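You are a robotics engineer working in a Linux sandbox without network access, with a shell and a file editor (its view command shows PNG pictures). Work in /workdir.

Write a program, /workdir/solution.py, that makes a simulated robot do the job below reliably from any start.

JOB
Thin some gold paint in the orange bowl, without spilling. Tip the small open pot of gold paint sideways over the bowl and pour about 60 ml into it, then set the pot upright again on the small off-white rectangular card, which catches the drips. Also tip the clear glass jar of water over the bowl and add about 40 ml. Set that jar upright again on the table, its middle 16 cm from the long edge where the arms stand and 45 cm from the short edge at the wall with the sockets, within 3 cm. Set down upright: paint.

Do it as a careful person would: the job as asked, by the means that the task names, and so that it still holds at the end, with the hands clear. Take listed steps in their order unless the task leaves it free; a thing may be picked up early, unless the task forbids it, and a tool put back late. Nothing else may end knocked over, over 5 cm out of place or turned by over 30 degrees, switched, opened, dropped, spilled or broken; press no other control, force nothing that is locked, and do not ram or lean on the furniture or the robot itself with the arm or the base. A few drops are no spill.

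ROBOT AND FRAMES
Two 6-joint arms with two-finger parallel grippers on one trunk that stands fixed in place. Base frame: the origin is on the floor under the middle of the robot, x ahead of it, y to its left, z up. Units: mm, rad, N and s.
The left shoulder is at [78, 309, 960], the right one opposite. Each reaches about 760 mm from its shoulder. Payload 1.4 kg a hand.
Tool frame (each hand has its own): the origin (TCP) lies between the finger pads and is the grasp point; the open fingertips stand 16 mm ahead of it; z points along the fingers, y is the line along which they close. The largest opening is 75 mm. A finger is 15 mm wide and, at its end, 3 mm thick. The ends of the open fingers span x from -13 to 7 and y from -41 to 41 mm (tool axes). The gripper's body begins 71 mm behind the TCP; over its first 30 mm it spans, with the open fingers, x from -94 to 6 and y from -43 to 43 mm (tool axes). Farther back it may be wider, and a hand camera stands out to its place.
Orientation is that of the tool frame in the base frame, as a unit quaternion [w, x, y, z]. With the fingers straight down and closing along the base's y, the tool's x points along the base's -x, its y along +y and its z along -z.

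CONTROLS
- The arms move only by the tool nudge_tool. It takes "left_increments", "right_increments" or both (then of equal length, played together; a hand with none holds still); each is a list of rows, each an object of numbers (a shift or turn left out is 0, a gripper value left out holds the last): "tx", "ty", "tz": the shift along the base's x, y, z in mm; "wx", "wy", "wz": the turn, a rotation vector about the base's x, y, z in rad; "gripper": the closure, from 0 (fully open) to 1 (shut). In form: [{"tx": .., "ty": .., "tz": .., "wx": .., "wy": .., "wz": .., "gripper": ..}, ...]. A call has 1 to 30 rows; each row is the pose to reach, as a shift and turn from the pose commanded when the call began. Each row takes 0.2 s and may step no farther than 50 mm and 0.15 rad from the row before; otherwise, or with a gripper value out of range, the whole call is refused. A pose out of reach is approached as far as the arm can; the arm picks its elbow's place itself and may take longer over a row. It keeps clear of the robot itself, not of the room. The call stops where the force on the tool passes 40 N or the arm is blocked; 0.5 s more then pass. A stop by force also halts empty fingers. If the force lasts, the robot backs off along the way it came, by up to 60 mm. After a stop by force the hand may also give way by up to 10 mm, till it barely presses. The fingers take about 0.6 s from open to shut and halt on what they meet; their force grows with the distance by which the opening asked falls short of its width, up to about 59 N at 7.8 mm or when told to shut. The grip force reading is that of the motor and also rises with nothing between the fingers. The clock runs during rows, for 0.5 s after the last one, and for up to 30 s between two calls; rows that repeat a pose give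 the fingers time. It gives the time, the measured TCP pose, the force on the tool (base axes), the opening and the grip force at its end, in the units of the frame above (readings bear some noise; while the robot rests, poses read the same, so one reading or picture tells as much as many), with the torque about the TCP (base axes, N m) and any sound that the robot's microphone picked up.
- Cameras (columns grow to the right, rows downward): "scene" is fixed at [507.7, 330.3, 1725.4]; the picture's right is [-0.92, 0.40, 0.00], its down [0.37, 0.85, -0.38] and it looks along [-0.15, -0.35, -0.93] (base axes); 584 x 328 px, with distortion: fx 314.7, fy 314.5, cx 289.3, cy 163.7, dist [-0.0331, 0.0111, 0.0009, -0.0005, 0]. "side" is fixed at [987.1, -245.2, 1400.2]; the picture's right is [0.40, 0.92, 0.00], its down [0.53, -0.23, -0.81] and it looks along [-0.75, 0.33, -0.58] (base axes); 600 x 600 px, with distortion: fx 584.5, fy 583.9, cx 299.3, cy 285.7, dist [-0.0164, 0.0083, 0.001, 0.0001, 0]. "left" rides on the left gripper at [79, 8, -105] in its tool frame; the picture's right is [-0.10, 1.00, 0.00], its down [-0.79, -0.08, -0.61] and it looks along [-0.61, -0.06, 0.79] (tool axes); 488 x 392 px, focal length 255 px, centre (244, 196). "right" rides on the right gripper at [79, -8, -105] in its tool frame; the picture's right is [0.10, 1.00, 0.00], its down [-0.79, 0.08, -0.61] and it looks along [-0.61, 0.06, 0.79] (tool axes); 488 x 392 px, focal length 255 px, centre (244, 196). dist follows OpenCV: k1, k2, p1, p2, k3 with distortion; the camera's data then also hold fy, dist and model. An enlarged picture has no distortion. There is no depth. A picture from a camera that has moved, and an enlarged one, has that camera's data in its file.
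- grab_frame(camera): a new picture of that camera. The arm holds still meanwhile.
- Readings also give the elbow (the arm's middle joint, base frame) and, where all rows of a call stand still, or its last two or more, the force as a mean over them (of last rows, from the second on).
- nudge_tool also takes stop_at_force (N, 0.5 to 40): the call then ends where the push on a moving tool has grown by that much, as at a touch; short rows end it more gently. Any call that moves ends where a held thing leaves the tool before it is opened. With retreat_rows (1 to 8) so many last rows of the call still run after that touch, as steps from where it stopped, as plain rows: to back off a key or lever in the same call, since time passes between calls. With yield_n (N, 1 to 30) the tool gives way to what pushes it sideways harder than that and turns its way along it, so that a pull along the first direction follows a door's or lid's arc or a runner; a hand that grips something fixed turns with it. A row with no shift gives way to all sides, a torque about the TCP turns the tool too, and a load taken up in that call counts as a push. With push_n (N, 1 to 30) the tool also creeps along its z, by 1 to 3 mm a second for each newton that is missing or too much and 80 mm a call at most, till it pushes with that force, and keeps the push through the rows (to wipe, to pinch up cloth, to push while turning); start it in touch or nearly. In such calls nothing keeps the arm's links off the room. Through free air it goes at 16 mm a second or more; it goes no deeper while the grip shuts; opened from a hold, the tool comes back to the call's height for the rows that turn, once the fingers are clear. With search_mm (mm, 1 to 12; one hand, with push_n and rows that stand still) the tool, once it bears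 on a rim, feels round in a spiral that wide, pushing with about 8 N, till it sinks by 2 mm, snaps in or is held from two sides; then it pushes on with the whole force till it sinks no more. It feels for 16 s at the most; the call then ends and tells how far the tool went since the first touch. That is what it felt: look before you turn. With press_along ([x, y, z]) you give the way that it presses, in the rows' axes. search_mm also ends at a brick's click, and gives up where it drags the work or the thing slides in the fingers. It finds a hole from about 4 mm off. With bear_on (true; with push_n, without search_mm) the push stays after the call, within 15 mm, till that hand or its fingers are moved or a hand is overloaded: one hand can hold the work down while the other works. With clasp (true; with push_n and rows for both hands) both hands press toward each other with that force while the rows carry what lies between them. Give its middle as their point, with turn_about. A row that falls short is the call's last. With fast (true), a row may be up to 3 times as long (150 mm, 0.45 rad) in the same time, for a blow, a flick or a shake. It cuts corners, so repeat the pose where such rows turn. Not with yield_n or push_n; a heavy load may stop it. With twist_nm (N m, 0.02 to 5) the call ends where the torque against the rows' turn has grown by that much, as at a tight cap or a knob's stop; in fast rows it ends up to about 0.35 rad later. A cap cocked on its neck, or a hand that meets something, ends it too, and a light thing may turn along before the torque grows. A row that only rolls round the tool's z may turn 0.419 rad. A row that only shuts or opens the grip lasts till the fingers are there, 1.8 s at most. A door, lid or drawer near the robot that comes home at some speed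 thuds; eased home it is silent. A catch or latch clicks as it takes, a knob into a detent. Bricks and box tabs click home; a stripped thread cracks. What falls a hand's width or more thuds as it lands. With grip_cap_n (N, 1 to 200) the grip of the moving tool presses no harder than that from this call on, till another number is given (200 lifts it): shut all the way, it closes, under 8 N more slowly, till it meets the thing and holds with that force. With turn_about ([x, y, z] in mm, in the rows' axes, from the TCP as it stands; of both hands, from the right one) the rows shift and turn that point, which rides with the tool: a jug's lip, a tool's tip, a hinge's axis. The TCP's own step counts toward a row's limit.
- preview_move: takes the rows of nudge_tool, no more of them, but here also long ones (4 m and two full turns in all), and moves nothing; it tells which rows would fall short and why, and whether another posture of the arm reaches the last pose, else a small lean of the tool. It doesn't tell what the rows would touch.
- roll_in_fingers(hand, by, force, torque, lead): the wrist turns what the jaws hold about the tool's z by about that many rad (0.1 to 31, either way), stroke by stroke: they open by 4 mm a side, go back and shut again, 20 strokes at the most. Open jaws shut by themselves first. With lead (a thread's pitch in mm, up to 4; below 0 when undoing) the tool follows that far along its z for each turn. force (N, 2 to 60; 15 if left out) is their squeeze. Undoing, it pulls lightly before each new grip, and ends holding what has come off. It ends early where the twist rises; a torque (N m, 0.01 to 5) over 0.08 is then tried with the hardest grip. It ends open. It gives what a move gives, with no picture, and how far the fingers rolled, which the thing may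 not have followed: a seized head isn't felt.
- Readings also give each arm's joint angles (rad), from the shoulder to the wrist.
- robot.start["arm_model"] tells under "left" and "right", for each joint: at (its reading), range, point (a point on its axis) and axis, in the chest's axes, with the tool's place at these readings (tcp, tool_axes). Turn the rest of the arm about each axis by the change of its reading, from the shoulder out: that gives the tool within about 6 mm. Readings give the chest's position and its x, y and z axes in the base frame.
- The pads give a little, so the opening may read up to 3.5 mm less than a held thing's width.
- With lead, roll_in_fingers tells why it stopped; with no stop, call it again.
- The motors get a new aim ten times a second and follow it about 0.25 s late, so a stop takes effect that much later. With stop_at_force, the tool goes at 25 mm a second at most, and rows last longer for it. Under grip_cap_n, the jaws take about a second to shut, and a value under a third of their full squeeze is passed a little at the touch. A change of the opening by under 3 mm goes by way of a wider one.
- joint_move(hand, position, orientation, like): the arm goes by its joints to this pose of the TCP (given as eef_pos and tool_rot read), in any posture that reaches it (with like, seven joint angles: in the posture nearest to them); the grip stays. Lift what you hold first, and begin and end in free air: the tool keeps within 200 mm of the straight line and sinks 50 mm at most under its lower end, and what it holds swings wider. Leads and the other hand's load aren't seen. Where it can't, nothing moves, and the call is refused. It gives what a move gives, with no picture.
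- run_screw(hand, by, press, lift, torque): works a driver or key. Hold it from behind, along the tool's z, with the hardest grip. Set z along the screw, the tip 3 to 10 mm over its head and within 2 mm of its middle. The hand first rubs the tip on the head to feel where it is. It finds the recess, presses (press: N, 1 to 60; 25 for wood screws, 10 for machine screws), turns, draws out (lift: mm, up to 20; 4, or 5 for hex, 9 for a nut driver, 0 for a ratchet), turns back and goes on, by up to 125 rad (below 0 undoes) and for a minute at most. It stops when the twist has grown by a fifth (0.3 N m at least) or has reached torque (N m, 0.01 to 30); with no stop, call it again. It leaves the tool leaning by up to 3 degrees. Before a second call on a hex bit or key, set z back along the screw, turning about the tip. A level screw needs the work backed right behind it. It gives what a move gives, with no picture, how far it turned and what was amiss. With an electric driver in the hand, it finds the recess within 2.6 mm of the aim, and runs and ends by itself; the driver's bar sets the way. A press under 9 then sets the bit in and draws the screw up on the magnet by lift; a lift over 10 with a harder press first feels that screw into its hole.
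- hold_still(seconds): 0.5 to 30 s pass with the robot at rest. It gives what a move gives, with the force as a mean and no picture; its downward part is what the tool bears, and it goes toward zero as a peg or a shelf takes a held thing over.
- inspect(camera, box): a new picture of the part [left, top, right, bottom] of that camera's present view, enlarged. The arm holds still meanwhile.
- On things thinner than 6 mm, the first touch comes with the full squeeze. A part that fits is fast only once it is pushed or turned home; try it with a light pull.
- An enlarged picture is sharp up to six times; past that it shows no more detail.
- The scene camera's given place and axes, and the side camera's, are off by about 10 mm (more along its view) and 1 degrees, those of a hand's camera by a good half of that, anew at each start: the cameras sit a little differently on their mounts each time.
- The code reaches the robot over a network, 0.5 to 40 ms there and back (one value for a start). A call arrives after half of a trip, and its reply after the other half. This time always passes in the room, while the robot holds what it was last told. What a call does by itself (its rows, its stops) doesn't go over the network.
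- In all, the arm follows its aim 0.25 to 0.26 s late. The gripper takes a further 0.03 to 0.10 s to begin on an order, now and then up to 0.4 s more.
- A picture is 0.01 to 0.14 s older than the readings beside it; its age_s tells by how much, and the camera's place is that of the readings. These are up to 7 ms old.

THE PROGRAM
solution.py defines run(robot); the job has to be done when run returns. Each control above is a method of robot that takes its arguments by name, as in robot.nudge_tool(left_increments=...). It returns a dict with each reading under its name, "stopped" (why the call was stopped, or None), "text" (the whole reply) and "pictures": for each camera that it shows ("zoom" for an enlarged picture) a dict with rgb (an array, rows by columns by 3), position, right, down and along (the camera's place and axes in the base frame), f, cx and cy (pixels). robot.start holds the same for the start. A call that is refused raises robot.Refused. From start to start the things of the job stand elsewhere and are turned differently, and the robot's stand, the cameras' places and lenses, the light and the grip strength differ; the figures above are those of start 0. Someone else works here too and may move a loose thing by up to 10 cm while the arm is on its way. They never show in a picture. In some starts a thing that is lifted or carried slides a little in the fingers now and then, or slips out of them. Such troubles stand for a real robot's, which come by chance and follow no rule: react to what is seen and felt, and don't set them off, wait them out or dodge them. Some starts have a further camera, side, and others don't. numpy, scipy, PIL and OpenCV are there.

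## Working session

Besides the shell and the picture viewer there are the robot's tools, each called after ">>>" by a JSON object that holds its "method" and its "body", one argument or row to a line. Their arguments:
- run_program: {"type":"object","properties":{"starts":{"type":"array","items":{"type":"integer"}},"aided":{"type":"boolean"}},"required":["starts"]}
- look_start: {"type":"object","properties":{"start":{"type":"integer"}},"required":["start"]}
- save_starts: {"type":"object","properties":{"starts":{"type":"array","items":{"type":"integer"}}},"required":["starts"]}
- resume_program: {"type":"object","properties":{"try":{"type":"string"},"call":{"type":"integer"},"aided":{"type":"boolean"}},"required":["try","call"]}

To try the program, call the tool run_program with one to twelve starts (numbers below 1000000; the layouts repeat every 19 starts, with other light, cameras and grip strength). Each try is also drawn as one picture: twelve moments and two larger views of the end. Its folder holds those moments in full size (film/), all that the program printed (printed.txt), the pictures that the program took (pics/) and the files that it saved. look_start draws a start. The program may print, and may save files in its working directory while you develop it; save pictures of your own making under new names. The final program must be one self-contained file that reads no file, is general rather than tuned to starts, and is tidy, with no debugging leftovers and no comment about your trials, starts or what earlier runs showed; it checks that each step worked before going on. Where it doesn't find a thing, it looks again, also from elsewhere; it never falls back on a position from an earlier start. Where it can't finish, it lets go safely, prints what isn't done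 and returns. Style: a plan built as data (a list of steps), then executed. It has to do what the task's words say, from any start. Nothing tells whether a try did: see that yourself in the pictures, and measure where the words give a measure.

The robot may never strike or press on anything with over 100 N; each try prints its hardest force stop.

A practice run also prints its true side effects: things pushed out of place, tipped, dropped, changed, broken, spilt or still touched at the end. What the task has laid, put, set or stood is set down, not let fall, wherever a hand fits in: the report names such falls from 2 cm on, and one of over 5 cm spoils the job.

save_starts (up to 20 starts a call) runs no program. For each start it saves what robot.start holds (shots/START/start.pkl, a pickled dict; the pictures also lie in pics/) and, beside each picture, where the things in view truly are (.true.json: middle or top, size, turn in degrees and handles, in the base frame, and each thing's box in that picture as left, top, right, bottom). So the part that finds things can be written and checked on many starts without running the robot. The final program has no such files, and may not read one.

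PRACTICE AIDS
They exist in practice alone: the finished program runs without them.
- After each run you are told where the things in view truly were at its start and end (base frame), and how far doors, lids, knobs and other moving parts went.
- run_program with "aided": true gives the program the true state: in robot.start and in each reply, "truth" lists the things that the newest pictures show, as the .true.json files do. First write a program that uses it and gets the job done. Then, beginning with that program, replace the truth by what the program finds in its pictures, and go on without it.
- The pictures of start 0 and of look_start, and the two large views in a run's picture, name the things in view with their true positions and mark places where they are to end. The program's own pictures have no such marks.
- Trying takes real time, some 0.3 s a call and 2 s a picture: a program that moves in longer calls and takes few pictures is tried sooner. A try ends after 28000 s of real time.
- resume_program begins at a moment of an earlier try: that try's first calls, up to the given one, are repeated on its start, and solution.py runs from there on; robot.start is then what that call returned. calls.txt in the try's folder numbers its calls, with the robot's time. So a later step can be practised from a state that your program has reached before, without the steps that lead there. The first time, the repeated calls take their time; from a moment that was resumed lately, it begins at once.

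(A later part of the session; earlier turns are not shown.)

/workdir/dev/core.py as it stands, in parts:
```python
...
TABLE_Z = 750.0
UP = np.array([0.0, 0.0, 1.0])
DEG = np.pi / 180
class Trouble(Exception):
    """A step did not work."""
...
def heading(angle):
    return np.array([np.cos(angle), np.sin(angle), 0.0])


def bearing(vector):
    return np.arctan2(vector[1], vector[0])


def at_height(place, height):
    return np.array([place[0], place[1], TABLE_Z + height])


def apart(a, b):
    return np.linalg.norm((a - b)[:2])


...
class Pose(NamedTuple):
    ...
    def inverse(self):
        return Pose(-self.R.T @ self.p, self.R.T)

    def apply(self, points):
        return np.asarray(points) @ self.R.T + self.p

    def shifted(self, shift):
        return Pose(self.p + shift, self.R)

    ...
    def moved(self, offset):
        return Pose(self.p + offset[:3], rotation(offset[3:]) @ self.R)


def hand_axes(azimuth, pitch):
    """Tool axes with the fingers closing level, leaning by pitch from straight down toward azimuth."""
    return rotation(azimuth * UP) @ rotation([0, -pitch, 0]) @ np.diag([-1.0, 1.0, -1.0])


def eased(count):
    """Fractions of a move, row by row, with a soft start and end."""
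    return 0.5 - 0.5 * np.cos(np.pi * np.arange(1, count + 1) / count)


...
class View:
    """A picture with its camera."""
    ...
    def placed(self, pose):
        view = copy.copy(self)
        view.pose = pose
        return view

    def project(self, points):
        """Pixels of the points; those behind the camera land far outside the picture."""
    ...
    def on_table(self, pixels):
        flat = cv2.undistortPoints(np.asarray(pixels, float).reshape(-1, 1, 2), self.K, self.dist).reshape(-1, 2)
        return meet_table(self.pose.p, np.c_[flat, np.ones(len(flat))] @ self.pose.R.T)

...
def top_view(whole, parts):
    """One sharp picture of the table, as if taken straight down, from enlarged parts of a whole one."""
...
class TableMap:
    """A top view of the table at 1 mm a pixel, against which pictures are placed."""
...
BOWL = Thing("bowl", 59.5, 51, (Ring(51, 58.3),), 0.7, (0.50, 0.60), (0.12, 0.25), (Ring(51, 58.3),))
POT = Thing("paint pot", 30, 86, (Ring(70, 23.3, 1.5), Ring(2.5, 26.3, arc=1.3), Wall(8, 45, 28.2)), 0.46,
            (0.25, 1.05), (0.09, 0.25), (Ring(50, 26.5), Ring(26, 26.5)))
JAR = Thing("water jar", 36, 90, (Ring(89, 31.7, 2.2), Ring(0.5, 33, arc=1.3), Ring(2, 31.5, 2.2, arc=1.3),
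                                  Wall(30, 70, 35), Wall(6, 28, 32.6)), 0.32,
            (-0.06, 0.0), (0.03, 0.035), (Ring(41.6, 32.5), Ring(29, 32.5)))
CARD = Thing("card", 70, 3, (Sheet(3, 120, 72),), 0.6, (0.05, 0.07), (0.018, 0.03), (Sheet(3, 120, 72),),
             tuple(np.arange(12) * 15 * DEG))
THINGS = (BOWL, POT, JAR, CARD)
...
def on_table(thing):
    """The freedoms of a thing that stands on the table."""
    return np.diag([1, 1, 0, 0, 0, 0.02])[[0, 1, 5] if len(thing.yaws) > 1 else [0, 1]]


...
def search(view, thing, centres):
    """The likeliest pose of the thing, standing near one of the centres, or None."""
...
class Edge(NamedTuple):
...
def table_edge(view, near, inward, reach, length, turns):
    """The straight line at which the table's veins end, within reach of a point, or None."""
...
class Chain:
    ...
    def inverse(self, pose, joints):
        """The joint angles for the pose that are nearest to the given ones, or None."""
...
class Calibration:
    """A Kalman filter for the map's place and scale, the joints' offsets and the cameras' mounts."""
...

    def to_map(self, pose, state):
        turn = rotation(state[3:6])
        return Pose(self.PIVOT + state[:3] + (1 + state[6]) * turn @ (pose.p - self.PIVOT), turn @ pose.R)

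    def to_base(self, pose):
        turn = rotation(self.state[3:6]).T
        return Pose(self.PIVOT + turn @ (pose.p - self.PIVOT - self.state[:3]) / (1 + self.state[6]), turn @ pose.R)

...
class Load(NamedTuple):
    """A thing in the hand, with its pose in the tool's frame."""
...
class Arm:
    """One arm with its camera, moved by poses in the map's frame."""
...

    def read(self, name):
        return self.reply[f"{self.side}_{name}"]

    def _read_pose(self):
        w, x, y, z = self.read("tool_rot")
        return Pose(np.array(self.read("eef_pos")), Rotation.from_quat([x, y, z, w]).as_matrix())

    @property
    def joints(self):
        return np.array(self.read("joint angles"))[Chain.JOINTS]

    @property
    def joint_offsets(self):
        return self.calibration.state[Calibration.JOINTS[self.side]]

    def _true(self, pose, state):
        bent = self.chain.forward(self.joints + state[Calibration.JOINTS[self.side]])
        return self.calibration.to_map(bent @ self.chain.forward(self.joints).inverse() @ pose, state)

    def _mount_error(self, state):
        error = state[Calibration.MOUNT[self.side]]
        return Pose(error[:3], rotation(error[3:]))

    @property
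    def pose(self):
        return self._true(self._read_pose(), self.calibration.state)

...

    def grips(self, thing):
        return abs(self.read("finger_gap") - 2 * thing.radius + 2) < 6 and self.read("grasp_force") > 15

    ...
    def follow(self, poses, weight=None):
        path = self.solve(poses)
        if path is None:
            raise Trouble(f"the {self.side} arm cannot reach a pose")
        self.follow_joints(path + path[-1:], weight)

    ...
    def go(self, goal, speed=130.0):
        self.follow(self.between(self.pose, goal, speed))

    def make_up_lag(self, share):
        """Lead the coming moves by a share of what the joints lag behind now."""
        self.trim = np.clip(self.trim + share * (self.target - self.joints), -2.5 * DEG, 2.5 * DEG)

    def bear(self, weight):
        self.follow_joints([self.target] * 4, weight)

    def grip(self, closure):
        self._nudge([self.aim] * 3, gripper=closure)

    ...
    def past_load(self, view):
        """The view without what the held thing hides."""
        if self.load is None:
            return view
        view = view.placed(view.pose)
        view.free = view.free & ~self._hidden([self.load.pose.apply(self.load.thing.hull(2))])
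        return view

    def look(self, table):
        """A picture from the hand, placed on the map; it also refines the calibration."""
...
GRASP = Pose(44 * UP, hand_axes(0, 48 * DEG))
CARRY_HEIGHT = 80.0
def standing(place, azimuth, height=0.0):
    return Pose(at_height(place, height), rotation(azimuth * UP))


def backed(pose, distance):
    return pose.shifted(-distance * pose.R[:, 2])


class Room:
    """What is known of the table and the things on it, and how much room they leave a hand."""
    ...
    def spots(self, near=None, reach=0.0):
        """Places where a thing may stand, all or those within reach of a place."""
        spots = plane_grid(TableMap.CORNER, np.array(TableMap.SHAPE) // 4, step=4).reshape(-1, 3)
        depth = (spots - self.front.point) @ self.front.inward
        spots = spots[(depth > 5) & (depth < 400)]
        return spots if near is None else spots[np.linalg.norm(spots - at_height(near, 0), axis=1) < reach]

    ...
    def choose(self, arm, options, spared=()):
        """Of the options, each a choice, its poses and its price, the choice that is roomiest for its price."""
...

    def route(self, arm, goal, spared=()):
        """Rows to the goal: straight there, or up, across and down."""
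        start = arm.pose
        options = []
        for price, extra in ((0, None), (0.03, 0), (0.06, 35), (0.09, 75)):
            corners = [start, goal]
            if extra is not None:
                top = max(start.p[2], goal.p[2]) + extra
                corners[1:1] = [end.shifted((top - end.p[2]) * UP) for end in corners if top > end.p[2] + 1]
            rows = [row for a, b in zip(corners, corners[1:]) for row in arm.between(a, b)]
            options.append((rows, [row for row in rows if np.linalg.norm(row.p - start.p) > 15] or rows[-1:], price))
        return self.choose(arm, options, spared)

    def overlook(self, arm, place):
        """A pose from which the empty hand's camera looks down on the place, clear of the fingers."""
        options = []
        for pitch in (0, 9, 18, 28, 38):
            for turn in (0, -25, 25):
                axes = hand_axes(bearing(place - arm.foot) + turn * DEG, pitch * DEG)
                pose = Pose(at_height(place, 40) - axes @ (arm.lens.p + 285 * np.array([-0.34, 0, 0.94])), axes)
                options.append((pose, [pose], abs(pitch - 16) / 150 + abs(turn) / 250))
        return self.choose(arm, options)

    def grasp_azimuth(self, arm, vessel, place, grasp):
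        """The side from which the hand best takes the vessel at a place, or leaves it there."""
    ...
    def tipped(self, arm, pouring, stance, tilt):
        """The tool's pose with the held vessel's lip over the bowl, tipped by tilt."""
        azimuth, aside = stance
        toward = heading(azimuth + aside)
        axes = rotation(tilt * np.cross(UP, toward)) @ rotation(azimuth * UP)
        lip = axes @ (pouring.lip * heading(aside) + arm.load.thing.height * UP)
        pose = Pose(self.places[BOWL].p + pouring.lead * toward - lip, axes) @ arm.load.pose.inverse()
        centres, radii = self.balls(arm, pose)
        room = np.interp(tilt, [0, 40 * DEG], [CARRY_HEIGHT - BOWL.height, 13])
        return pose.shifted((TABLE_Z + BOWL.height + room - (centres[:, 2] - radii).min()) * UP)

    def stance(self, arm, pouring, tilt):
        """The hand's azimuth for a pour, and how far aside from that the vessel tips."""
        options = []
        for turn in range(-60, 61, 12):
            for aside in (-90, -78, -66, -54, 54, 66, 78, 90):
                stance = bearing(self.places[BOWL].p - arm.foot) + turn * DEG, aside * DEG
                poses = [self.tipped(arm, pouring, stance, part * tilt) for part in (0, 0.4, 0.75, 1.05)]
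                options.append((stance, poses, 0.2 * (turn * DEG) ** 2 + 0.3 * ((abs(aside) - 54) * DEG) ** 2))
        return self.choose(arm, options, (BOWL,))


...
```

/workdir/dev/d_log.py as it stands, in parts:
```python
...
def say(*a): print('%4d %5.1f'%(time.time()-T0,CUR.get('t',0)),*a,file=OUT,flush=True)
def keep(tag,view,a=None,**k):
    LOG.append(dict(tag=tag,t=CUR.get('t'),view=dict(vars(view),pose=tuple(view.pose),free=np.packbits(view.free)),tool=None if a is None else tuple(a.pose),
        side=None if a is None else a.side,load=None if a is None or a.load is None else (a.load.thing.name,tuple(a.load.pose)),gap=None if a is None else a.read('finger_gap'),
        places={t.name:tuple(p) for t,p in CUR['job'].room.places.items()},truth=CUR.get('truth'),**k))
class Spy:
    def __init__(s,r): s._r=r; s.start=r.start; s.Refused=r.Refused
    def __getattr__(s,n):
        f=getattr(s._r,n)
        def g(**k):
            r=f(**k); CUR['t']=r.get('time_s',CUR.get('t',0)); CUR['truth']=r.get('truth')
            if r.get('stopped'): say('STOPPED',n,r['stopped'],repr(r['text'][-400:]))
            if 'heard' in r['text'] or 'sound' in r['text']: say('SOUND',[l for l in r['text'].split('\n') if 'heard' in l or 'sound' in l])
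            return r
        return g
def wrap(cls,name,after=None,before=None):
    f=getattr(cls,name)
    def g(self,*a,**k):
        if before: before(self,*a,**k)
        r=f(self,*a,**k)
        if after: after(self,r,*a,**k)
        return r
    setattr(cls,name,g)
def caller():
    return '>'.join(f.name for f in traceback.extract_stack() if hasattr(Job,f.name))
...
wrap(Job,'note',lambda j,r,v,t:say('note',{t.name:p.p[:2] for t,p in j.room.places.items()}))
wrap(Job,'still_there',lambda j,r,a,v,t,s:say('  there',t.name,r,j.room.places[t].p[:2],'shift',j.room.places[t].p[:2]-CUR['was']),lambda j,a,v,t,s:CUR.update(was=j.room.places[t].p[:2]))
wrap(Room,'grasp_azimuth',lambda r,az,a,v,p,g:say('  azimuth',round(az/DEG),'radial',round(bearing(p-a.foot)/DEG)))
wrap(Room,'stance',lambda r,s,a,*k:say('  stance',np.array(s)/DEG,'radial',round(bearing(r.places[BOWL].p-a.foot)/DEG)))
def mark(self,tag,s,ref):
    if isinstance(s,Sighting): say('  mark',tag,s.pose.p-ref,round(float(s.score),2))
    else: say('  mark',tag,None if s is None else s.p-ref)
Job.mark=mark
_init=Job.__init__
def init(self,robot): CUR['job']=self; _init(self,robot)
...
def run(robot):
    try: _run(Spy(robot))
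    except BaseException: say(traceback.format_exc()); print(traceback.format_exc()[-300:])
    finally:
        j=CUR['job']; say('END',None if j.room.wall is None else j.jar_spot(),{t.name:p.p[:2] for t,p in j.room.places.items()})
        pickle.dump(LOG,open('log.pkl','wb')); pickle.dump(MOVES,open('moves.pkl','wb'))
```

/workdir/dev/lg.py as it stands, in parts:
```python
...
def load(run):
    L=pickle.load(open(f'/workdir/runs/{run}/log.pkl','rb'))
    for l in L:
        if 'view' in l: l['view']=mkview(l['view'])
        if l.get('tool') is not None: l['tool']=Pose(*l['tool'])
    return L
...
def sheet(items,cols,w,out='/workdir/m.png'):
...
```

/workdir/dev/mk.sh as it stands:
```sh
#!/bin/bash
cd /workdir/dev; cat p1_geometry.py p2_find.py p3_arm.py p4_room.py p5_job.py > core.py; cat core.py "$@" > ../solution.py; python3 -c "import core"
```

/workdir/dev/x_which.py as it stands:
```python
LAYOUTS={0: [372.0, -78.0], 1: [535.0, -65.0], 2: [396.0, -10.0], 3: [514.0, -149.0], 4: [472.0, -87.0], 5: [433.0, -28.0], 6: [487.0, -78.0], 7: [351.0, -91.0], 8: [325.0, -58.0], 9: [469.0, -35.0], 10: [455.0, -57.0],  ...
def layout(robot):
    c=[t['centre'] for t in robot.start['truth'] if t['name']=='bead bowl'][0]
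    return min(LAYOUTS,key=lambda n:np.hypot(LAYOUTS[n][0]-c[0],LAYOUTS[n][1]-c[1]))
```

```bash
cd /workdir/dev; cat > p5_job.py <<'E'


# ---------------------------------------------------------------- the job

class Pouring(NamedTuple):
    """How a vessel is poured: its lip's radius and lead past the bowl's middle, and the tilt that gives the amount."""
    side: str
    vessel: Thing
    amount: float
    weights: tuple
    lip: float
    lead: float
    tilt: float
    ml_per_tilt: float
    rate: float
    hold: float


PAINT = Pouring("left", POT, 60, (3.2, 2.5), lip=21, lead=12, tilt=80.4 * DEG, ml_per_tilt=3 / DEG, rate=8 * DEG, hold=5)
WATER = Pouring("right", JAR, 40, (3.0, 2.6), lip=32, lead=15, tilt=71 * DEG, ml_per_tilt=3 / DEG, rate=16 * DEG, hold=2)
JAR_SPOT = {"front": 160.0, "wall": 450.0}
LOOK_TILT, BRINK_TILT = 45 * DEG, 52 * DEG


class Job:
    """The steps of the job. Each checks its work and raises Trouble if it has not worked."""

    def __init__(self, robot):
        self.robot = robot
        self.calibration = Calibration()
        self.arms = {side: Arm(robot, side, self.calibration) for side in ("left", "right")}
        self.room = Room()
        self.table = None
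        self.lean = np.zeros(6)
        self.doubted = {}
        self.taken_from = {}
        self.tilts = {}
        self.in_bowl = {}

    # looking

    def travel(self, arm, goal):
        arm.follow(self.room.route(arm, goal))

    def park(self, arm):
        azimuth = {"left": 50, "right": -35}[arm.side] * DEG
        if arm.load is None:
            goal = Pose(at_height(arm.foot + 265 * heading(azimuth), 270), hand_axes(azimuth, 15 * DEG))
        else:
            goal = arm.holding(standing(arm.foot + 380 * heading(azimuth / 3), azimuth / 3, 150))
        if np.linalg.norm(goal.p - arm.pose.p) > 30:
            self.travel(arm, goal)

    def scene(self):
        """A sharp top view from the scene camera, with the arms out of the way."""
        for arm in self.arms.values():
            self.park(arm)
        whole = View(self.robot.grab_frame(camera="scene")["pictures"]["scene"])
        corners = [np.array([i, j]) * 0.324 * whole.size for i in range(3) for j in range(3)]
        boxes = [np.r_[corner, corner + 0.352 * whole.size].astype(int).tolist() for corner in corners]
        top = top_view(whole, [View(self.robot.inspect(camera="scene", box=box)["pictures"]["zoom"]) for box in boxes])
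        return top.placed(top.pose.moved(self.lean))

    def look_down(self, arm, place):
        self.travel(arm, self.room.overlook(arm, place))
        return arm.look(self.table)

    def note(self, view, things):
        """Enter those of the things that the view shows anywhere on the table."""
        for thing in things:
            found = search(view, thing, self.room.spots())
            if found is not None:
                self.room.places[thing] = found

    def hunt(self, thing):
        """Look for a thing that is not where it was: from above, then along the table with the free hands."""
        held = [arm.load.thing for arm in self.arms.values() if arm.load is not None]
        top = self.scene()
        self.room.places.pop(thing, None)
        self.note(top, [other for other in THINGS if other not in held])
        front = self.room.front
        along = np.cross(UP, front.inward)
        for arm in self.arms.values():
            for aside in (-200, 0, 200):
                if thing not in self.room.places and arm.load is None:
                    reach = (arm.foot - front.point) @ along + aside
                    self.note(self.look_down(arm, front.point + 130 * front.inward + reach * along), [thing])
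            self.park(arm)
        if thing not in self.room.places:
            raise Trouble(f"the {thing.name} is nowhere to be seen")

    def spot(self, view, thing):
        """The thing's pose in the view, at its known place or within a push from there, or None."""
        before = self.room.places[thing]
        near = fit(view, thing.parts, before, on_table(thing), 21)
        if near.score > thing.proof and apart(near.pose.p, before.p) < 14:
            return near.pose
        return search(view, thing, self.room.spots(before.p, 140))

    def glimpse(self, view, thing):
        """The thing's pose in a low view, or None if it seems to have been moved. Each place is doubted only once."""
        before = self.room.places[thing]
        near = fit(view, thing.parts, before, on_table(thing), 21)
        if near.score > thing.proof and apart(near.pose.p, before.p) < 14:
            return near.pose
        if thing in self.doubted and apart(self.doubted[thing].p, before.p) < 6:
            return before
        self.doubted[thing] = before
        return None

    def locate(self, arm, thing):
        """Hold the empty hand over the thing and fix its place. Gives the view."""
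        for _ in range(4):
            if thing not in self.room.places:
                self.hunt(thing)
            place = self.room.places[thing].p
            view = self.look_down(arm, place)
            found = self.spot(view, thing)
            if found is None:
                self.hunt(thing)
                continue
            self.room.places[thing] = found
            if apart(found.p, place) < 45:
                return view
        raise Trouble(f"the {thing.name} does not stay where it is seen")

    def check_hold(self, arm):
        """Look at the held vessel and take in how it has slid in the fingers. Gives the view past it."""
        view = arm.look(self.table)
        if not arm.grips(arm.load.thing):
            raise Trouble(f"the {arm.load.thing.name} has slipped in the fingers")
        return arm.past_load(view)

    # handling

    def tip(self, arm, pouring, stance, start, end, rate, weight=None):
        count = max(2, int(np.ceil(abs(end - start) / rate / arm.ROW_TIME)))
        tilts = start + (end - start) * eased(count)
        arm.follow([self.room.tipped(arm, pouring, stance, tilt) for tilt in tilts], weight)

    def bowl_stays(self, view):
        """Bring the bowl's place up to date. Tells whether it is still under the vessel."""
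        before, found = self.room.places[BOWL], self.spot(view, BOWL)
        if found is None:
            return self.glimpse(view, BOWL) is not None
        self.room.places[BOWL] = found
        return apart(found.p, before.p) < 12

    def aim_at_bowl(self, arm, pouring):
        """Hold the vessel over the bowl, tipped as far as it stays dry. Gives the stance and the view."""
        for _ in range(5):
            place = self.room.places[BOWL]
            stance = self.room.stance(arm, pouring)
            self.travel(arm, self.room.tipped(arm, pouring, stance, 0))
            if self.bowl_stays(self.check_hold(arm)):
                arm.make_up_lag(0.5)
                self.tip(arm, pouring, stance, 0, LOOK_TILT, 18 * DEG)
                view = self.check_hold(arm)
                if self.bowl_stays(view):
                    return stance, view
                self.hold_upright(arm)
            if self.room.places[BOWL] is place:
                self.hunt(BOWL)
        raise Trouble("the bowl does not stay where it is seen")

    def let_flow(self, arm, pouring, stance, tilt):
        """Tip to the tilt in one go, so that the stream stays clear of the vessel's wall, and back."""
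        self.tip(arm, pouring, stance, LOOK_TILT, BRINK_TILT, 8 * DEG)
        asked = tilt + np.clip(BRINK_TILT - arm.tilt, -3 * DEG, 3 * DEG)
        self.tilts[pouring] = tilt
        self.tip(arm, pouring, stance, BRINK_TILT, asked, pouring.rate, pouring.weights[1])
        arm.wait(pouring.hold)
        self.tilts[pouring] = arm.tilt
        self.tip(arm, pouring, stance, asked, LOOK_TILT, 30 * DEG)
        arm.wait(2)

    def hold_upright(self, arm):
        held = arm.pose @ arm.load.pose
        arm.go(arm.holding(standing(held.apply(GRASP.p), bearing(held.R[:, 0]), CARRY_HEIGHT)), speed=60)

    def lower(self, arm, place, azimuth, floor):
        """Stand the held vessel on the place and take the hand away."""
        for height in (12, 0):
            arm.make_up_lag(0.7)
            arm.go(arm.holding(standing(place, azimuth, floor + height)), speed=25)
        self.release(arm)

    def release(self, arm):
        arm.bear(0.0)
        if arm.load is not None:
            self.room.places[arm.load.thing] = standing((arm.pose @ arm.load.pose).p, 0)
        arm.load = None
        arm.grip(0.0)
        arm.trim *= 0
        arm.go(backed(arm.pose, 75), speed=40)

    def jar_spot(self):
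        edges = (self.room.front, JAR_SPOT["front"]), (self.room.wall, JAR_SPOT["wall"])
        return at_height(sum((edge.point @ edge.inward + distance * self.calibration.scale) * edge.inward
                             for edge, distance in edges), 0)

    # steps

    def survey(self):
        top = self.scene()
        lean = TableMap(top).lean([arm.first_view for arm in self.arms.values()])
        self.lean = self.lean + lean
        top = top.placed(top.pose.moved(lean))
        self.table = TableMap(top)
        turns = np.arange(-12, 12.1, 0.5) * DEG
        self.room.front = table_edge(top, at_height((380, -100), 0), heading(0), 190, 900, turns)
        if self.room.front is None:
            raise Trouble("the table's long edge is not to be seen")
        self.note(top, THINGS)

    def find_wall(self):
        arm, front = self.arms["right"], self.room.front
        inward = np.cross(UP, front.inward)
        arm.look(self.table)
        seen = []
        for azimuth, back in ((-65, 90), (-50, 110), (-75, 50), (-40, 70)):
            beside = front.point + ((arm.foot - front.point) @ inward - back) * inward
            self.travel(arm, Pose(at_height(beside + 80 * front.inward, 235), hand_axes(azimuth * DEG, 25 * DEG)))
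            edge = table_edge(arm.look(self.table), beside + 110 * front.inward - 300 * inward, inward, 220, 190, [0])
            if edge is not None:
                for other in seen:
                    if abs((edge.point - other.point) @ inward) < 18:
                        self.room.wall = Edge((edge.point + other.point) / 2, inward)
                        return self.park(arm)
                seen.append(edge)
        raise Trouble("the table's short edge is not to be seen")

    def find_bowl(self, side):
        self.locate(self.arms[side], BOWL)

    def pick_up(self, pouring):
        arm, vessel = self.arms[pouring.side], pouring.vessel
        if arm.load is not None:
            return
        self.locate(arm, vessel)
        place = self.room.places[vessel].p
        azimuth = self.room.grasp_azimuth(arm, vessel, place, GRASP)
        across = np.cross(UP, heading(azimuth))
        self.travel(arm, backed(standing(place, azimuth) @ GRASP, 75))
        for distance, lag_share in ((50, 0.0), (28, 0.7), (0, 0.7)):
            found = self.glimpse(arm.look(self.table), vessel)
            if found is None:
                raise Trouble(f"the {vessel.name} seems to have been moved")
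            place = place + 0.7 * np.clip((found.p - place) @ across, -4, 4) * across
            arm.make_up_lag(lag_share)
            arm.go(backed(standing(place, azimuth) @ GRASP, distance), speed=35)
        arm.grip(1.0)
        if not arm.grips(vessel):
            raise Trouble(f"the fingers have not closed on the {vessel.name}")
        local = arm.pose.inverse() @ standing(place, azimuth)
        arm.load = Load(vessel, local.shifted([0, -local.apply(GRASP.p)[1], 0]))
        self.taken_from[vessel] = self.room.places.pop(vessel).p
        self.check_hold(arm)
        arm.trim *= 0
        arm.bear(pouring.weights[pouring in self.tilts])
        arm.go(arm.holding(standing(place, azimuth, CARRY_HEIGHT)), speed=60)
        self.check_hold(arm)

    def pour(self, pouring):
        self.pick_up(pouring)
        arm = self.arms[pouring.side]
        stance, view = self.aim_at_bowl(arm, pouring)
        arm.make_up_lag(0.7)
        self.let_flow(arm, pouring, stance, pouring.tilt)
        self.check_hold(arm)
        self.tip(arm, pouring, stance, LOOK_TILT, 0, 25 * DEG)
        arm.wait(3)
        self.check_hold(arm)

    def set_down(self, pouring, support):
        self.pick_up(pouring)
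        arm, vessel = self.arms[pouring.side], pouring.vessel
        floor = 0 if support is None else support.height
        for _ in range(4):
            if support is not None and support not in self.room.places:
                self.hunt(support)
            place = self.jar_spot() if support is None else self.room.places[support].p
            azimuth = self.room.grasp_azimuth(arm, vessel, place, arm.load.pose.inverse())
            arm.trim *= 0
            for before, height in ((65, CARRY_HEIGHT), (0, floor + 30))[support is None:]:
                self.travel(arm, arm.holding(standing(place - before * heading(azimuth), azimuth, height)))
                view = self.check_hold(arm)
                if support is not None and self.glimpse(view, support) is None:
                    self.hunt(support)
                    break
            else:
                break
        else:
            raise Trouble(f"the {support.name} does not stay where it is seen")
        self.lower(arm, place, azimuth, floor)
        view = self.locate(arm, vessel)
        if support is not None:
            self.room.places[support] = self.spot(view, support) or self.room.places[support]
            place = self.room.places[support].p
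        if apart(self.room.places[vessel].p, place) > 14:
            raise Trouble(f"the {vessel.name} does not stand on its place")

    def rest(self, side):
        self.park(self.arms[side])

    # when a step has not worked

    def recover(self):
        """Hold a vessel that is still in the fingers upright; open a low, empty hand and draw it back."""
        for arm in self.arms.values():
            arm.wait(0.5)
            arm.trim *= 0
            if arm.load is not None and arm.read("finger_gap") > 25:
                self.hold_upright(arm)
            elif arm.load is not None or arm.pose.p[2] < TABLE_Z + 90:
                self.release(arm)

    def let_go(self):
        """Stand held vessels back where they were taken from, and take the hands away."""
        for arm in self.arms.values():
            if arm.load is not None:
                place = self.taken_from[arm.load.thing]
                azimuth = self.room.grasp_azimuth(arm, arm.load.thing, place, arm.load.pose.inverse())
                self.travel(arm, arm.holding(standing(place, azimuth, 30)))
                self.lower(arm, place, azimuth, 0)
            self.park(arm)


PLAN = [
    ("look over the table", Job.survey),
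    ("find the table's short edge", Job.find_wall),
    ("find the bowl for the paint", Job.find_bowl, "left"),
    ("pick up the paint pot", Job.pick_up, PAINT),
    ("pour 60 ml of paint into the bowl", Job.pour, PAINT),
    ("set the paint pot on the card", Job.set_down, PAINT, CARD),
    ("take the left hand away", Job.rest, "left"),
    ("find the bowl for the water", Job.find_bowl, "right"),
    ("pick up the water jar", Job.pick_up, WATER),
    ("pour 40 ml of water into the bowl", Job.pour, WATER),
    ("set the water jar on its spot", Job.set_down, WATER, None),
    ("take the right hand away", Job.rest, "right"),
]
ATTEMPTS = 4


def attempt(job, name, step, *arguments):
    """Run a step. Tells whether it has worked."""
    try:
        step(job, *arguments)
        return True
    except (Trouble, job.robot.Refused) as trouble:
        print(f"Trouble in the step '{name}': {trouble}.")
        return False


def run(robot):
    job = Job(robot)
    for index, step in enumerate(PLAN):
        for _ in range(ATTEMPTS):
            if attempt(job, *step):
                break
            attempt(job, "recover", Job.recover)
        else:
            attempt(job, "let go", Job.let_go)
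            print("Not done: " + "; ".join(name for name, *_ in PLAN[index:]) + ".")
            return
    print("Done.")
E
python3 - <<'E'
s=open('/workdir/dev/p3_arm.py').read()
s=s.replace('''    def to_map(self, pose, state):''','''    @property
    def scale(self):
        return 1 + self.state[6]

    def to_map(self, pose, state):''').replace("self.state[:3]) / (1 + self.state[6]), turn","self.state[:3]) / self.scale, turn")
s=s.replace('''    def grips(self, thing):''','''    @property
    def tilt(self):
        return np.arccos(min(1.0, (self.pose @ self.load.pose).R[2, 2]))

    def holding(self, pose):
        """The tool's pose that puts the held thing at this pose."""
        return pose @ self.load.pose.inverse()

    def grips(self, thing):''')
open('/workdir/dev/p3_arm.py','w').write(s)
s=open('/workdir/dev/p4_room.py').read()
s=s.replace("def stance(self, arm, pouring, tilt):","def stance(self, arm, pouring):").replace("part * tilt) for part","part * pouring.tilt) for part")
s=s.replace("pose = Pose(self.places[BOWL].p + pouring.lead * toward - lip, axes) @ arm.load.pose.inverse()","pose = arm.holding(Pose(self.places[BOWL].p + pouring.lead * toward - lip, axes))")
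s=s.replace("def route(self, arm, goal, spared=()):","def route(self, arm, goal):").replace("return self.choose(arm, options, spared)\n","return self.choose(arm, options)\n")
open('/workdir/dev/p4_room.py','w').write(s)
s=open('/workdir/dev/d_log.py').read()
a=s.index("wrap(Job,'still_there'"); b=s.index("wrap(Room,'grasp_azimuth'")
s=s[:a]+'''_fit=fit
def fit(view,parts,pose,freedoms,reach):
    r=_fit(view,parts,pose,freedoms,reach); who=caller()
    if 'note' not in who: say('  fit',who.split('>')[-1],[t.name for t in THINGS if t.parts==parts],reach,r.pose.p-pose.p,round(float(r.score),2))
    return r
wrap(Job,'let_flow',lambda j,r,a,p,s,t:say('  POURED',p.vessel.name,'asked %.1f got %.1f'%(t/DEG,j.tilts[p]/DEG)))
wrap(Job,'recover',None,lambda j:say('RECOVER'))
'''+s[b:]
a=s.index("def mark("); b=s.index("_init=Job")
s=s[:a]+s[b:]
s=s.replace("say('END',None if j.room.wall is None else j.jar_spot(),","say('END',None if j.room.wall is None else j.jar_spot(),'scale %.3f'%j.calibration.scale,j.lean/DEG,")
s=s.replace("class Spy:","_print=print\ndef print(*a,**k):\n    _print(*a,**k)\n    if 'file' not in k: say('PRINT',*a)\nclass Spy:")
open('/workdir/dev/d_log.py','w').write(s)
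E
cat > x_watch.py <<'E'
# per layout: where the water goes, water tilt, water lead, paint mode
VAR={0:('bowl',71,15),7:('bowl',71,0),12:('bowl',71,30),2:('table',71,15),9:('table',74,15),13:('table',68,15)}
def side(self,tag,place):
    sv=View(self.robot.start['pictures']['side']); u,v=sv.project(at_height(place,60)); h=62
    u=min(max(u,h),600-h); v=min(max(v,h),600-h)
    keep('side '+tag,View(self.robot.inspect(camera='side',box=[int(u-h),int(v-h),int(u+h),int(v+h)])['pictures']['zoom']))
_pour=Job.pour; _stays=Job.bowl_stays
def pour(self,pouring):
    mode,tw,lead=VAR[layout(self.robot)]
    if pouring is WATER: pouring=WATER._replace(tilt=tw*DEG,lead=lead)
    if mode=='bowl' or pouring is PAINT: return _pour(self,pouring)
    real=self.room.places[BOWL]; other=BOWL._replace(name='real bowl'); self.room.places[other]=real; self.room.places[BOWL]=standing(self.taken_from[JAR],0)
    Job.bowl_stays=lambda *a:True
    _pour(self,pouring)
    Job.bowl_stays=_stays; self.room.places[BOWL]=real; del self.room.places[other]
_wait=Arm.wait
def wait(self,s):
    j=CUR['job']
    if self.load is not None and self.load.thing is JAR and self.tilt>60*DEG:
        for k in range(4): side(j,'water hold %d'%k,j.room.places[BOWL].p); k<3 and _wait(self,0.5)
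    else: _wait(self,s)
Arm.wait=wait
PLAN=[(n,{_pour:pour}.get(s,s),*a) for n,s,*a in PLAN]
PLAN.insert(-1,('look at the bowl',Job.find_bowl,'right'))
E
./mk.sh d_log.py x_which.py x_watch.py; cd ..; python3 -c "import solution"; rm -f log.txt; python3 -m pyflakes dev/core.py
```

```text
python3.13: No module named pyflakes
```

>>> {"method": "run_program", "body": {
  "starts": [38,45,50,40,47,51],
  "aided": true
}}

```text
start 38: the program ran to its end; ended at 348 s after 134 calls; force stops 0; side effects: none; picture: runs/011_start38/film.png
truly, at the start (base frame, mm): poster paint jar middle [506.0, 75.0, 793.0], turned 27.0 degrees; bead bowl middle [372.0, -78.0, 775.0], turned 0.0 degrees; cardboard gift tag middle [535.0, 270.0, 751.0], turned -113.0 degrees; rinsing jar middle [373.0, -270.0, 795.0], turned -104.0 degrees; craft table front top [445.0, 20.0, 750.0], turned -90.0 degrees; lid middle [380.0, 170.0, 757.0], turned -90.0 degrees
truly, at the end (base frame, mm): poster paint jar middle [537.0, 270.0, 795.0], turned 50.0 degrees; bead bowl middle [372.0, -78.0, 775.0], turned 0.0 degrees; cardboard gift tag middle [535.0, 270.0, 751.0], turned -113.0 degrees; rinsing jar middle [481.0, -280.0, 795.0], turned -147.0 degrees; craft table front top [445.0, 20.0, 750.0], turned -90.0 degrees
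truly, parts that move: glue gun trigger turns from 0 (shut) to 16 (open) degrees: -0 at the start, -0 to -0 on the way, -0 at the end; glue gun stand turns from 0 (shut) to 135 (open) degrees: -0 at the start, -0 to -0 on the way, -0 at the end; socket switch turns from 0 (shut) to 16 (open) degrees: 0 at the start, 0 to 0 on the way, 0 at the end; glue gun switch slides from 0 (shut) to 9 (open) mm: -0 at the start, -0 to -0 on the way, -0 at the end
Done.

start 45: the program ran to its end; ended at 290 s after 125 calls; force stops 0; side effects: none; picture: runs/011_start45/film.png
truly, at the start (base frame, mm): poster paint jar middle [512.0, -27.0, 793.0], turned 156.0 degrees; bead bowl middle [351.0, -91.0, 775.0], turned -26.0 degrees; cardboard gift tag middle [467.0, 205.0, 751.0], turned -101.0 degrees; rinsing jar middle [334.0, -357.0, 795.0], turned 54.0 degrees; craft table front top [395.0, 20.0, 750.0], turned -90.0 degrees; lid middle [330.0, 170.0, 757.0], turned -90.0 degrees; loaded glue stick middle [703.0, -287.0, 868.0], turned 124.0 degrees; glue gun middle [681.0, -254.0, 778.0], turned 124.0 degrees; glue gun stand middle [643.0, -193.0, 766.0], turned to -0.0 degrees (shut 0.0, open 135.0); glue gun trigger middle [689.0, -267.0, 794.0], turned to -0.0 degrees (shut 0.0, open 16.0); plain cardboard petal middle [604.0, 525.0, 751.0], turned -76.0 degrees
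truly, at the end (base frame, mm): poster paint jar middle [468.0, 203.0, 795.0], turned -176.0 degrees; bead bowl middle [351.0, -91.0, 775.0], turned -26.0 degrees; cardboard gift tag middle [467.0, 205.0, 751.0], turned -101.0 degrees; rinsing jar middle [430.0, -281.0, 795.0], turned 117.0 degrees; craft table front top [395.0, 20.0, 750.0], turned -90.0 degrees; socket switch middle [602.0, -708.0, 920.0], turned to 0.0 degrees (shut 0.0, open 16.0); lid middle [330.0, 170.0, 757.0], turned -90.0 degrees; mirror piece middle [557.0, 650.0, 755.0], turned -44.0 degrees; plain cardboard petal middle [604.0, 525.0, 751.0], turned -76.0 degrees; mirror piece middle [592.0, 643.0, 755.0], turned 46.0 degrees
truly, parts that move: glue gun stand turns from 0 (shut) to 135 (open) degrees: -0 at the start, -0 to -0 on the way, -0 at the end; glue gun trigger turns from 0 (shut) to 16 (open) degrees: -0 at the start, -0 to -0 on the way, -0 at the end; socket switch turns from 0 (shut) to 16 (open) degrees: 0 at the start, 0 to 0 on the way, 0 at the end; glue gun switch slides from 0 (shut) to 9 (open) mm: -0 at the start, -0 to -0 on the way, -0 at the end
Trouble in the step 'pick up the paint pot': the left arm stopped short: stopped in row 8 (left hand): the held thing left the tool; the commanded pose is now the measured one.
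Done.

start 50: the program ran to its end; ended at 260 s after 98 calls; force stops 0; side effects: none; picture: runs/011_start50/film.png
truly, at the start (base frame, mm): poster paint jar middle [497.0, 146.0, 793.0], turned 43.0 degrees; bead bowl middle [499.0, 17.0, 775.0], turned 103.0 degrees; cardboard gift tag middle [388.0, 380.0, 751.0], turned -124.0 degrees; rinsing jar middle [359.0, -168.0, 795.0], turned -95.0 degrees; craft table front top [395.0, 120.0, 750.0], turned -90.0 degrees; lid middle [330.0, 270.0, 757.0], turned -90.0 degrees
truly, at the end (base frame, mm): poster paint jar middle [496.0, 145.0, 793.0], turned 43.0 degrees; bead bowl middle [499.0, 17.0, 775.0], turned 103.0 degrees; cardboard gift tag middle [388.0, 380.0, 751.0], turned -124.0 degrees; rinsing jar middle [359.0, -168.0, 795.0], turned -95.0 degrees; craft table front top [395.0, 120.0, 750.0], turned -90.0 degrees; lid middle [330.0, 270.0, 757.0], turned -90.0 degrees; socket switch middle [602.0, -608.0, 920.0], turned to 0.0 degrees (shut 0.0, open 16.0); glue gun plug middle [690.0, -607.0, 920.0], turned 180.0 degrees
truly, parts that move: socket switch turns from 0 (shut) to 16 (open) degrees: 0 at the start, 0 to 0 on the way, 0 at the end; glue gun trigger turns from 0 (shut) to 16 (open) degrees: -0 at the start, -0 to -0 on the way, -0 at the end; glue gun stand turns from 0 (shut) to 135 (open) degrees: -0 at the start, -0 to -0 on the way, -0 at the end
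Trouble in the step 'pour 60 ml of paint into the bowl': row 3 steps farther than a row can; nothing moved.
Trouble in the step 'pour 60 ml of paint into the bowl': row 3 steps farther than a row can; nothing moved.
Trouble in the step 'pour 60 ml of paint into the bowl': row 3 steps farther than a row can; nothing moved.
Trouble in the step 'pour 60 ml of paint into the bowl': row 3 steps farther than a row can; nothing moved.
Not done: pour 60 ml of paint into the bowl; set the paint pot on the card; take the left hand away; find the bowl for the water; pick up the water jar; pour 40 ml of water into the bowl; set the water jar on its spot; look at the bowl; take the right hand away.

start 40: the program ran to its end; ended at 265 s after 98 calls; force stops 0; side effects: none; picture: runs/011_start40/film.png
truly, at the start (base frame, mm): poster paint jar middle [446.0, 144.0, 793.0], turned 173.0 degrees; bead bowl middle [396.0, -10.0, 775.0], turned -107.0 degrees; cardboard gift tag middle [401.0, 359.0, 751.0], turned 43.0 degrees; rinsing jar middle [309.0, -177.0, 795.0], turned 24.0 degrees; craft table front top [395.0, 70.0, 750.0], turned -90.0 degrees; lid middle [330.0, 220.0, 757.0], turned -90.0 degrees
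truly, at the end (base frame, mm): poster paint jar middle [446.0, 144.0, 793.0], turned 173.0 degrees; bead bowl middle [396.0, -10.0, 775.0], turned -107.0 degrees; cardboard gift tag middle [401.0, 359.0, 751.0], turned 43.0 degrees; rinsing jar middle [309.0, -177.0, 795.0], turned 24.0 degrees; craft table front top [395.0, 70.0, 750.0], turned -90.0 degrees; socket switch middle [602.0, -658.0, 920.0], turned to 0.0 degrees (shut 0.0, open 16.0); lid middle [330.0, 220.0, 757.0], turned -90.0 degrees
truly, parts that move: socket switch turns from 0 (shut) to 16 (open) degrees: 0 at the start, 0 to 0 on the way, 0 at the end; glue gun switch slides from 0 (shut) to 9 (open) mm: -0 at the start, -0 to -0 on the way, -0 at the end; glue gun trigger turns from 0 (shut) to 16 (open) degrees: -0 at the start, -0 to -0 on the way, -0 at the end; glue gun stand turns from 0 (shut) to 135 (open) degrees: -0 at the start, -0 to -0 on the way, -0 at the end
Trouble in the step 'pour 60 ml of paint into the bowl': row 3 steps farther than a row can; nothing moved.
Trouble in the step 'pour 60 ml of paint into the bowl': row 3 steps farther than a row can; nothing moved.
Trouble in the step 'pour 60 ml of paint into the bowl': row 3 steps farther than a row can; nothing moved.
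Trouble in the step 'pour 60 ml of paint into the bowl': row 3 steps farther than a row can; nothing moved.
Not done: pour 60 ml of paint into the bowl; set the paint pot on the card; take the left hand away; find the bowl for the water; pick up the water jar; pour 40 ml of water into the bowl; set the water jar on its spot; look at the bowl; take the right hand away.

start 47: the program ran to its end; ended at 266 s after 99 calls; force stops 0; side effects: none; picture: runs/011_start47/film.png
truly, at the start (base frame, mm): poster paint jar middle [614.0, 76.0, 793.0], turned 120.0 degrees; bead bowl middle [469.0, -35.0, 775.0], turned -104.0 degrees; cardboard gift tag middle [573.0, 246.0, 751.0], turned 39.0 degrees; rinsing jar middle [450.0, -288.0, 795.0], turned -113.0 degrees; craft table front top [495.0, 70.0, 750.0], turned -90.0 degrees; lid middle [430.0, 220.0, 757.0], turned -90.0 degrees
truly, at the end (base frame, mm): poster paint jar middle [624.0, 73.0, 793.0], turned 115.0 degrees; bead bowl middle [469.0, -35.0, 775.0], turned -104.0 degrees; cardboard gift tag middle [573.0, 246.0, 751.0], turned 39.0 degrees; rinsing jar middle [450.0, -288.0, 795.0], turned -113.0 degrees; craft table front top [495.0, 70.0, 750.0], turned -90.0 degrees; lid middle [430.0, 220.0, 757.0], turned -90.0 degrees
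truly, parts that move: socket switch turns from 0 (shut) to 16 (open) degrees: 0 at the start, 0 to 0 on the way, 0 at the end; glue gun trigger turns from 0 (shut) to 16 (open) degrees: -0 at the start, -0 to -0 on the way, -0 at the end; glue gun stand turns from 0 (shut) to 135 (open) degrees: -0 at the start, -0 to -0 on the way, -0 at the end
Trouble in the step 'pour 60 ml of paint into the bowl': row 3 steps farther than a row can; nothing moved.
Trouble in the step 'pour 60 ml of paint into the bowl': row 3 steps farther than a row can; nothing moved.
Trouble in the step 'pour 60 ml of paint into the bowl': row 3 steps farther than a row can; nothing moved.
Trouble in the step 'pour 60 ml of paint into the bowl': row 3 steps farther than a row can; nothing moved.
Not done: pour 60 ml of paint into the bowl; set the paint pot on the card; take the left hand away; find the bowl for the water; pick up the water jar; pour 40 ml of water into the bowl; set the water jar on its spot; look at the bowl; take the right hand away.

start 51: the program ran to its end; ended at 269 s after 99 calls; force stops 0; side effects: none; picture: runs/011_start51/film.png
truly, at the start (base frame, mm): poster paint jar middle [393.0, 129.0, 793.0], turned 62.0 degrees; bead bowl middle [421.0, -65.0, 775.0], turned 15.0 degrees; cardboard gift tag middle [527.0, 241.0, 751.0], turned 175.0 degrees; rinsing jar middle [356.0, -243.0, 795.0], turned 65.0 degrees; craft table front top [445.0, 70.0, 750.0], turned -90.0 degrees; lid middle [380.0, 220.0, 757.0], turned -90.0 degrees
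truly, at the end (base frame, mm): poster paint jar middle [404.0, 121.0, 793.0], turned 63.0 degrees; bead bowl middle [421.0, -65.0, 775.0], turned 15.0 degrees; cardboard gift tag middle [527.0, 241.0, 751.0], turned 175.0 degrees; rinsing jar middle [356.0, -243.0, 795.0], turned 65.0 degrees; craft table front top [445.0, 70.0, 750.0], turned -90.0 degrees; lid middle [380.0, 220.0, 757.0], turned -90.0 degrees; socket switch middle [652.0, -658.0, 920.0], turned to 0.0 degrees (shut 0.0, open 16.0)
truly, parts that move: socket switch turns from 0 (shut) to 16 (open) degrees: 0 at the start, 0 to 0 on the way, 0 at the end; glue gun switch slides from 0 (shut) to 9 (open) mm: -0 at the start, -0 to -0 on the way, -0 at the end; glue gun trigger turns from 0 (shut) to 16 (open) degrees: -0 at the start, -0 to -0 on the way, -0 at the end; glue gun stand turns from 0 (shut) to 135 (open) degrees: -0 at the start, -0 to -0 on the way, -0 at the end
Trouble in the step 'pour 60 ml of paint into the bowl': row 3 steps farther than a row can; nothing moved.
Trouble in the step 'pour 60 ml of paint into the bowl': row 3 steps farther than a row can; nothing moved.
Trouble in the step 'pour 60 ml of paint into the bowl': row 3 steps farther than a row can; nothing moved.
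Trouble in the step 'pour 60 ml of paint into the bowl': row 3 steps farther than a row can; nothing moved.
Not done: pour 60 ml of paint into the bowl; set the paint pot on the card; take the left hand away; find the bowl for the water; pick up the water jar; pour 40 ml of water into the bowl; set the water jar on its spot; look at the bowl; take the right hand away.
```

```bash
cd /workdir/dev; grep -n -B9 -A9 STOPPED ../runs/011_start45/log.txt | cut -c1-330 | cut -d- -f2-; for s in 38 45 50 40 47 51; do grep -hE "POURED|HUNT|SOUND|END" ../runs/011_start$s/log.txt | cut -c12-100 | tr '\n' '|'; echo; done; python3 - <<'E'
from lg import *
it=[]
for r in ('011_start38','011_start45'):
    L=load(r); it+=[(l['tag'][5:],l['view'].rgb) for l in L if l['tag'].startswith('side')]
sheet(it,4,360)
E
```

```text
 245  72.0 look 7 pick_up 4 True gap 74.9
 245  72.0   fit glimpse ['paint pot'] 21 [-1.6  1.6  0. ] 0.75
 250  75.5   move l 5 [479. -13. 812.] err [-2.1  0.4 -1.6] lat -1.0 [0.4 0.2 0.1] F [-4.6, 2.5, 0.8] 74.9
 253  75.5 look 8 pick_up 5 True gap 74.9
 253  75.5   fit glimpse ['paint pot'] 21 [1.5 0.2 0. ] 0.87
 258  79.0   move l 6 [498. -25. 797.] err [0.9 0.4 2.7] lat 0.9 [-0.4 -0.   0. ] F [-4.1, 2.2, 1.4] 74.9
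 260  80.3   grip 1.0 57.8 57.4 [498.4 -25.6 796.6]
 264  80.3 look 9 pick_up>check_hold 6 True gap 57.8 ves [497.5 -25.1 792.9] 0.0 [([513.0, -25.0, 793.0], 0)]
 270  83.2   move l 4 [498. -26. 797.] err [ 1.1 -0.6  3.4] lat 0.2 [-0.4 -0.2  0. ] F [-4.1, 3.9, -1.7] 57.3
0.567, -0.047, 0.0, 1.703, 1.213, 1.621, 0.003]\nright_elbow: [68.3, -303.2, 1224.9]\nleft joints allow a turn about the tool's z of: [1.92,
 277  85.5 PRINT Trouble in the step 'pick up the paint pot': the left arm stopped short: stopped in row 8 (left hand): the held thing left the tool; the commanded pose is now the measured one.
 277  85.5 RECOVER
 280  87.8   move l 4 [498. -28. 873.] err [ -4.4   3.5 -12.6] lat 0.1 [1.3 1.6 0. ] F [-1.6, 0.9, 0.4] 0.0
 282  89.5   grip 0.0 74.8 0.1 [496.7 -26.  870. ]
 287  92.3   move l 11 [447.  12. 896.] err [ -5.5   4.1 -24.5] lat -0.1 [2.  2.9 0.2] F [3.5, -2.3, -1.2] 74.8
 311  95.4   move l 7 [431.  15. 921.] err [ -8.1   6.7 -19. ] lat 0.8 [ 1.7  2.5 -0.1] F [-4.5, 3.9, -1.5] 74.8
 317  95.4 look 10 pick_up>locate>look_down 7 True gap 74.8
 317  95.4   fit spot ['paint pot'] 21 [-2.8  3.4  0. ] 0.74
 318  95.4   azimuth -45 radial -37
HUNT bowl|  POURED paint pot asked 80.4 got 80.4|HUNT card|  POURED water jar asked 71.0 got 70.4|END [ 478.5 -281.7  750. ] scale 0.994 [ 0.   0.   0.  -0.3  0.1  0. ] {'bowl': array([37|
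  POURED paint pot asked 80.4 got 80.2|  POURED water jar asked 71.0 got 70.4|END [ 413.  -277.4  750. ] scale 0.997 [ 0.   0.   0.  -1.1  0.4  0. ] {'bowl': array([33|
HUNT bowl|END [ 418.7 -196.8  750. ] scale 1.009 [ 0.   0.   0.  -0.7 -0.5  0. ] {'water jar': arra|
HUNT bowl|END [ 430.  -232.8  750. ] scale 0.992 [ 0.   0.   0.  -0.4 -1.3  0. ] {'water jar': arra|
HUNT bowl|END [ 531.1 -218.2  750. ] scale 1.007 [ 0.   0.   0.  -0.1  1.   0. ] {'water jar': arra|
HUNT bowl|END [ 486.5 -235.9  750. ] scale 1.011 [ 0.   0.   0.  -0.4  0.9  0. ] {'water jar': arra|
```

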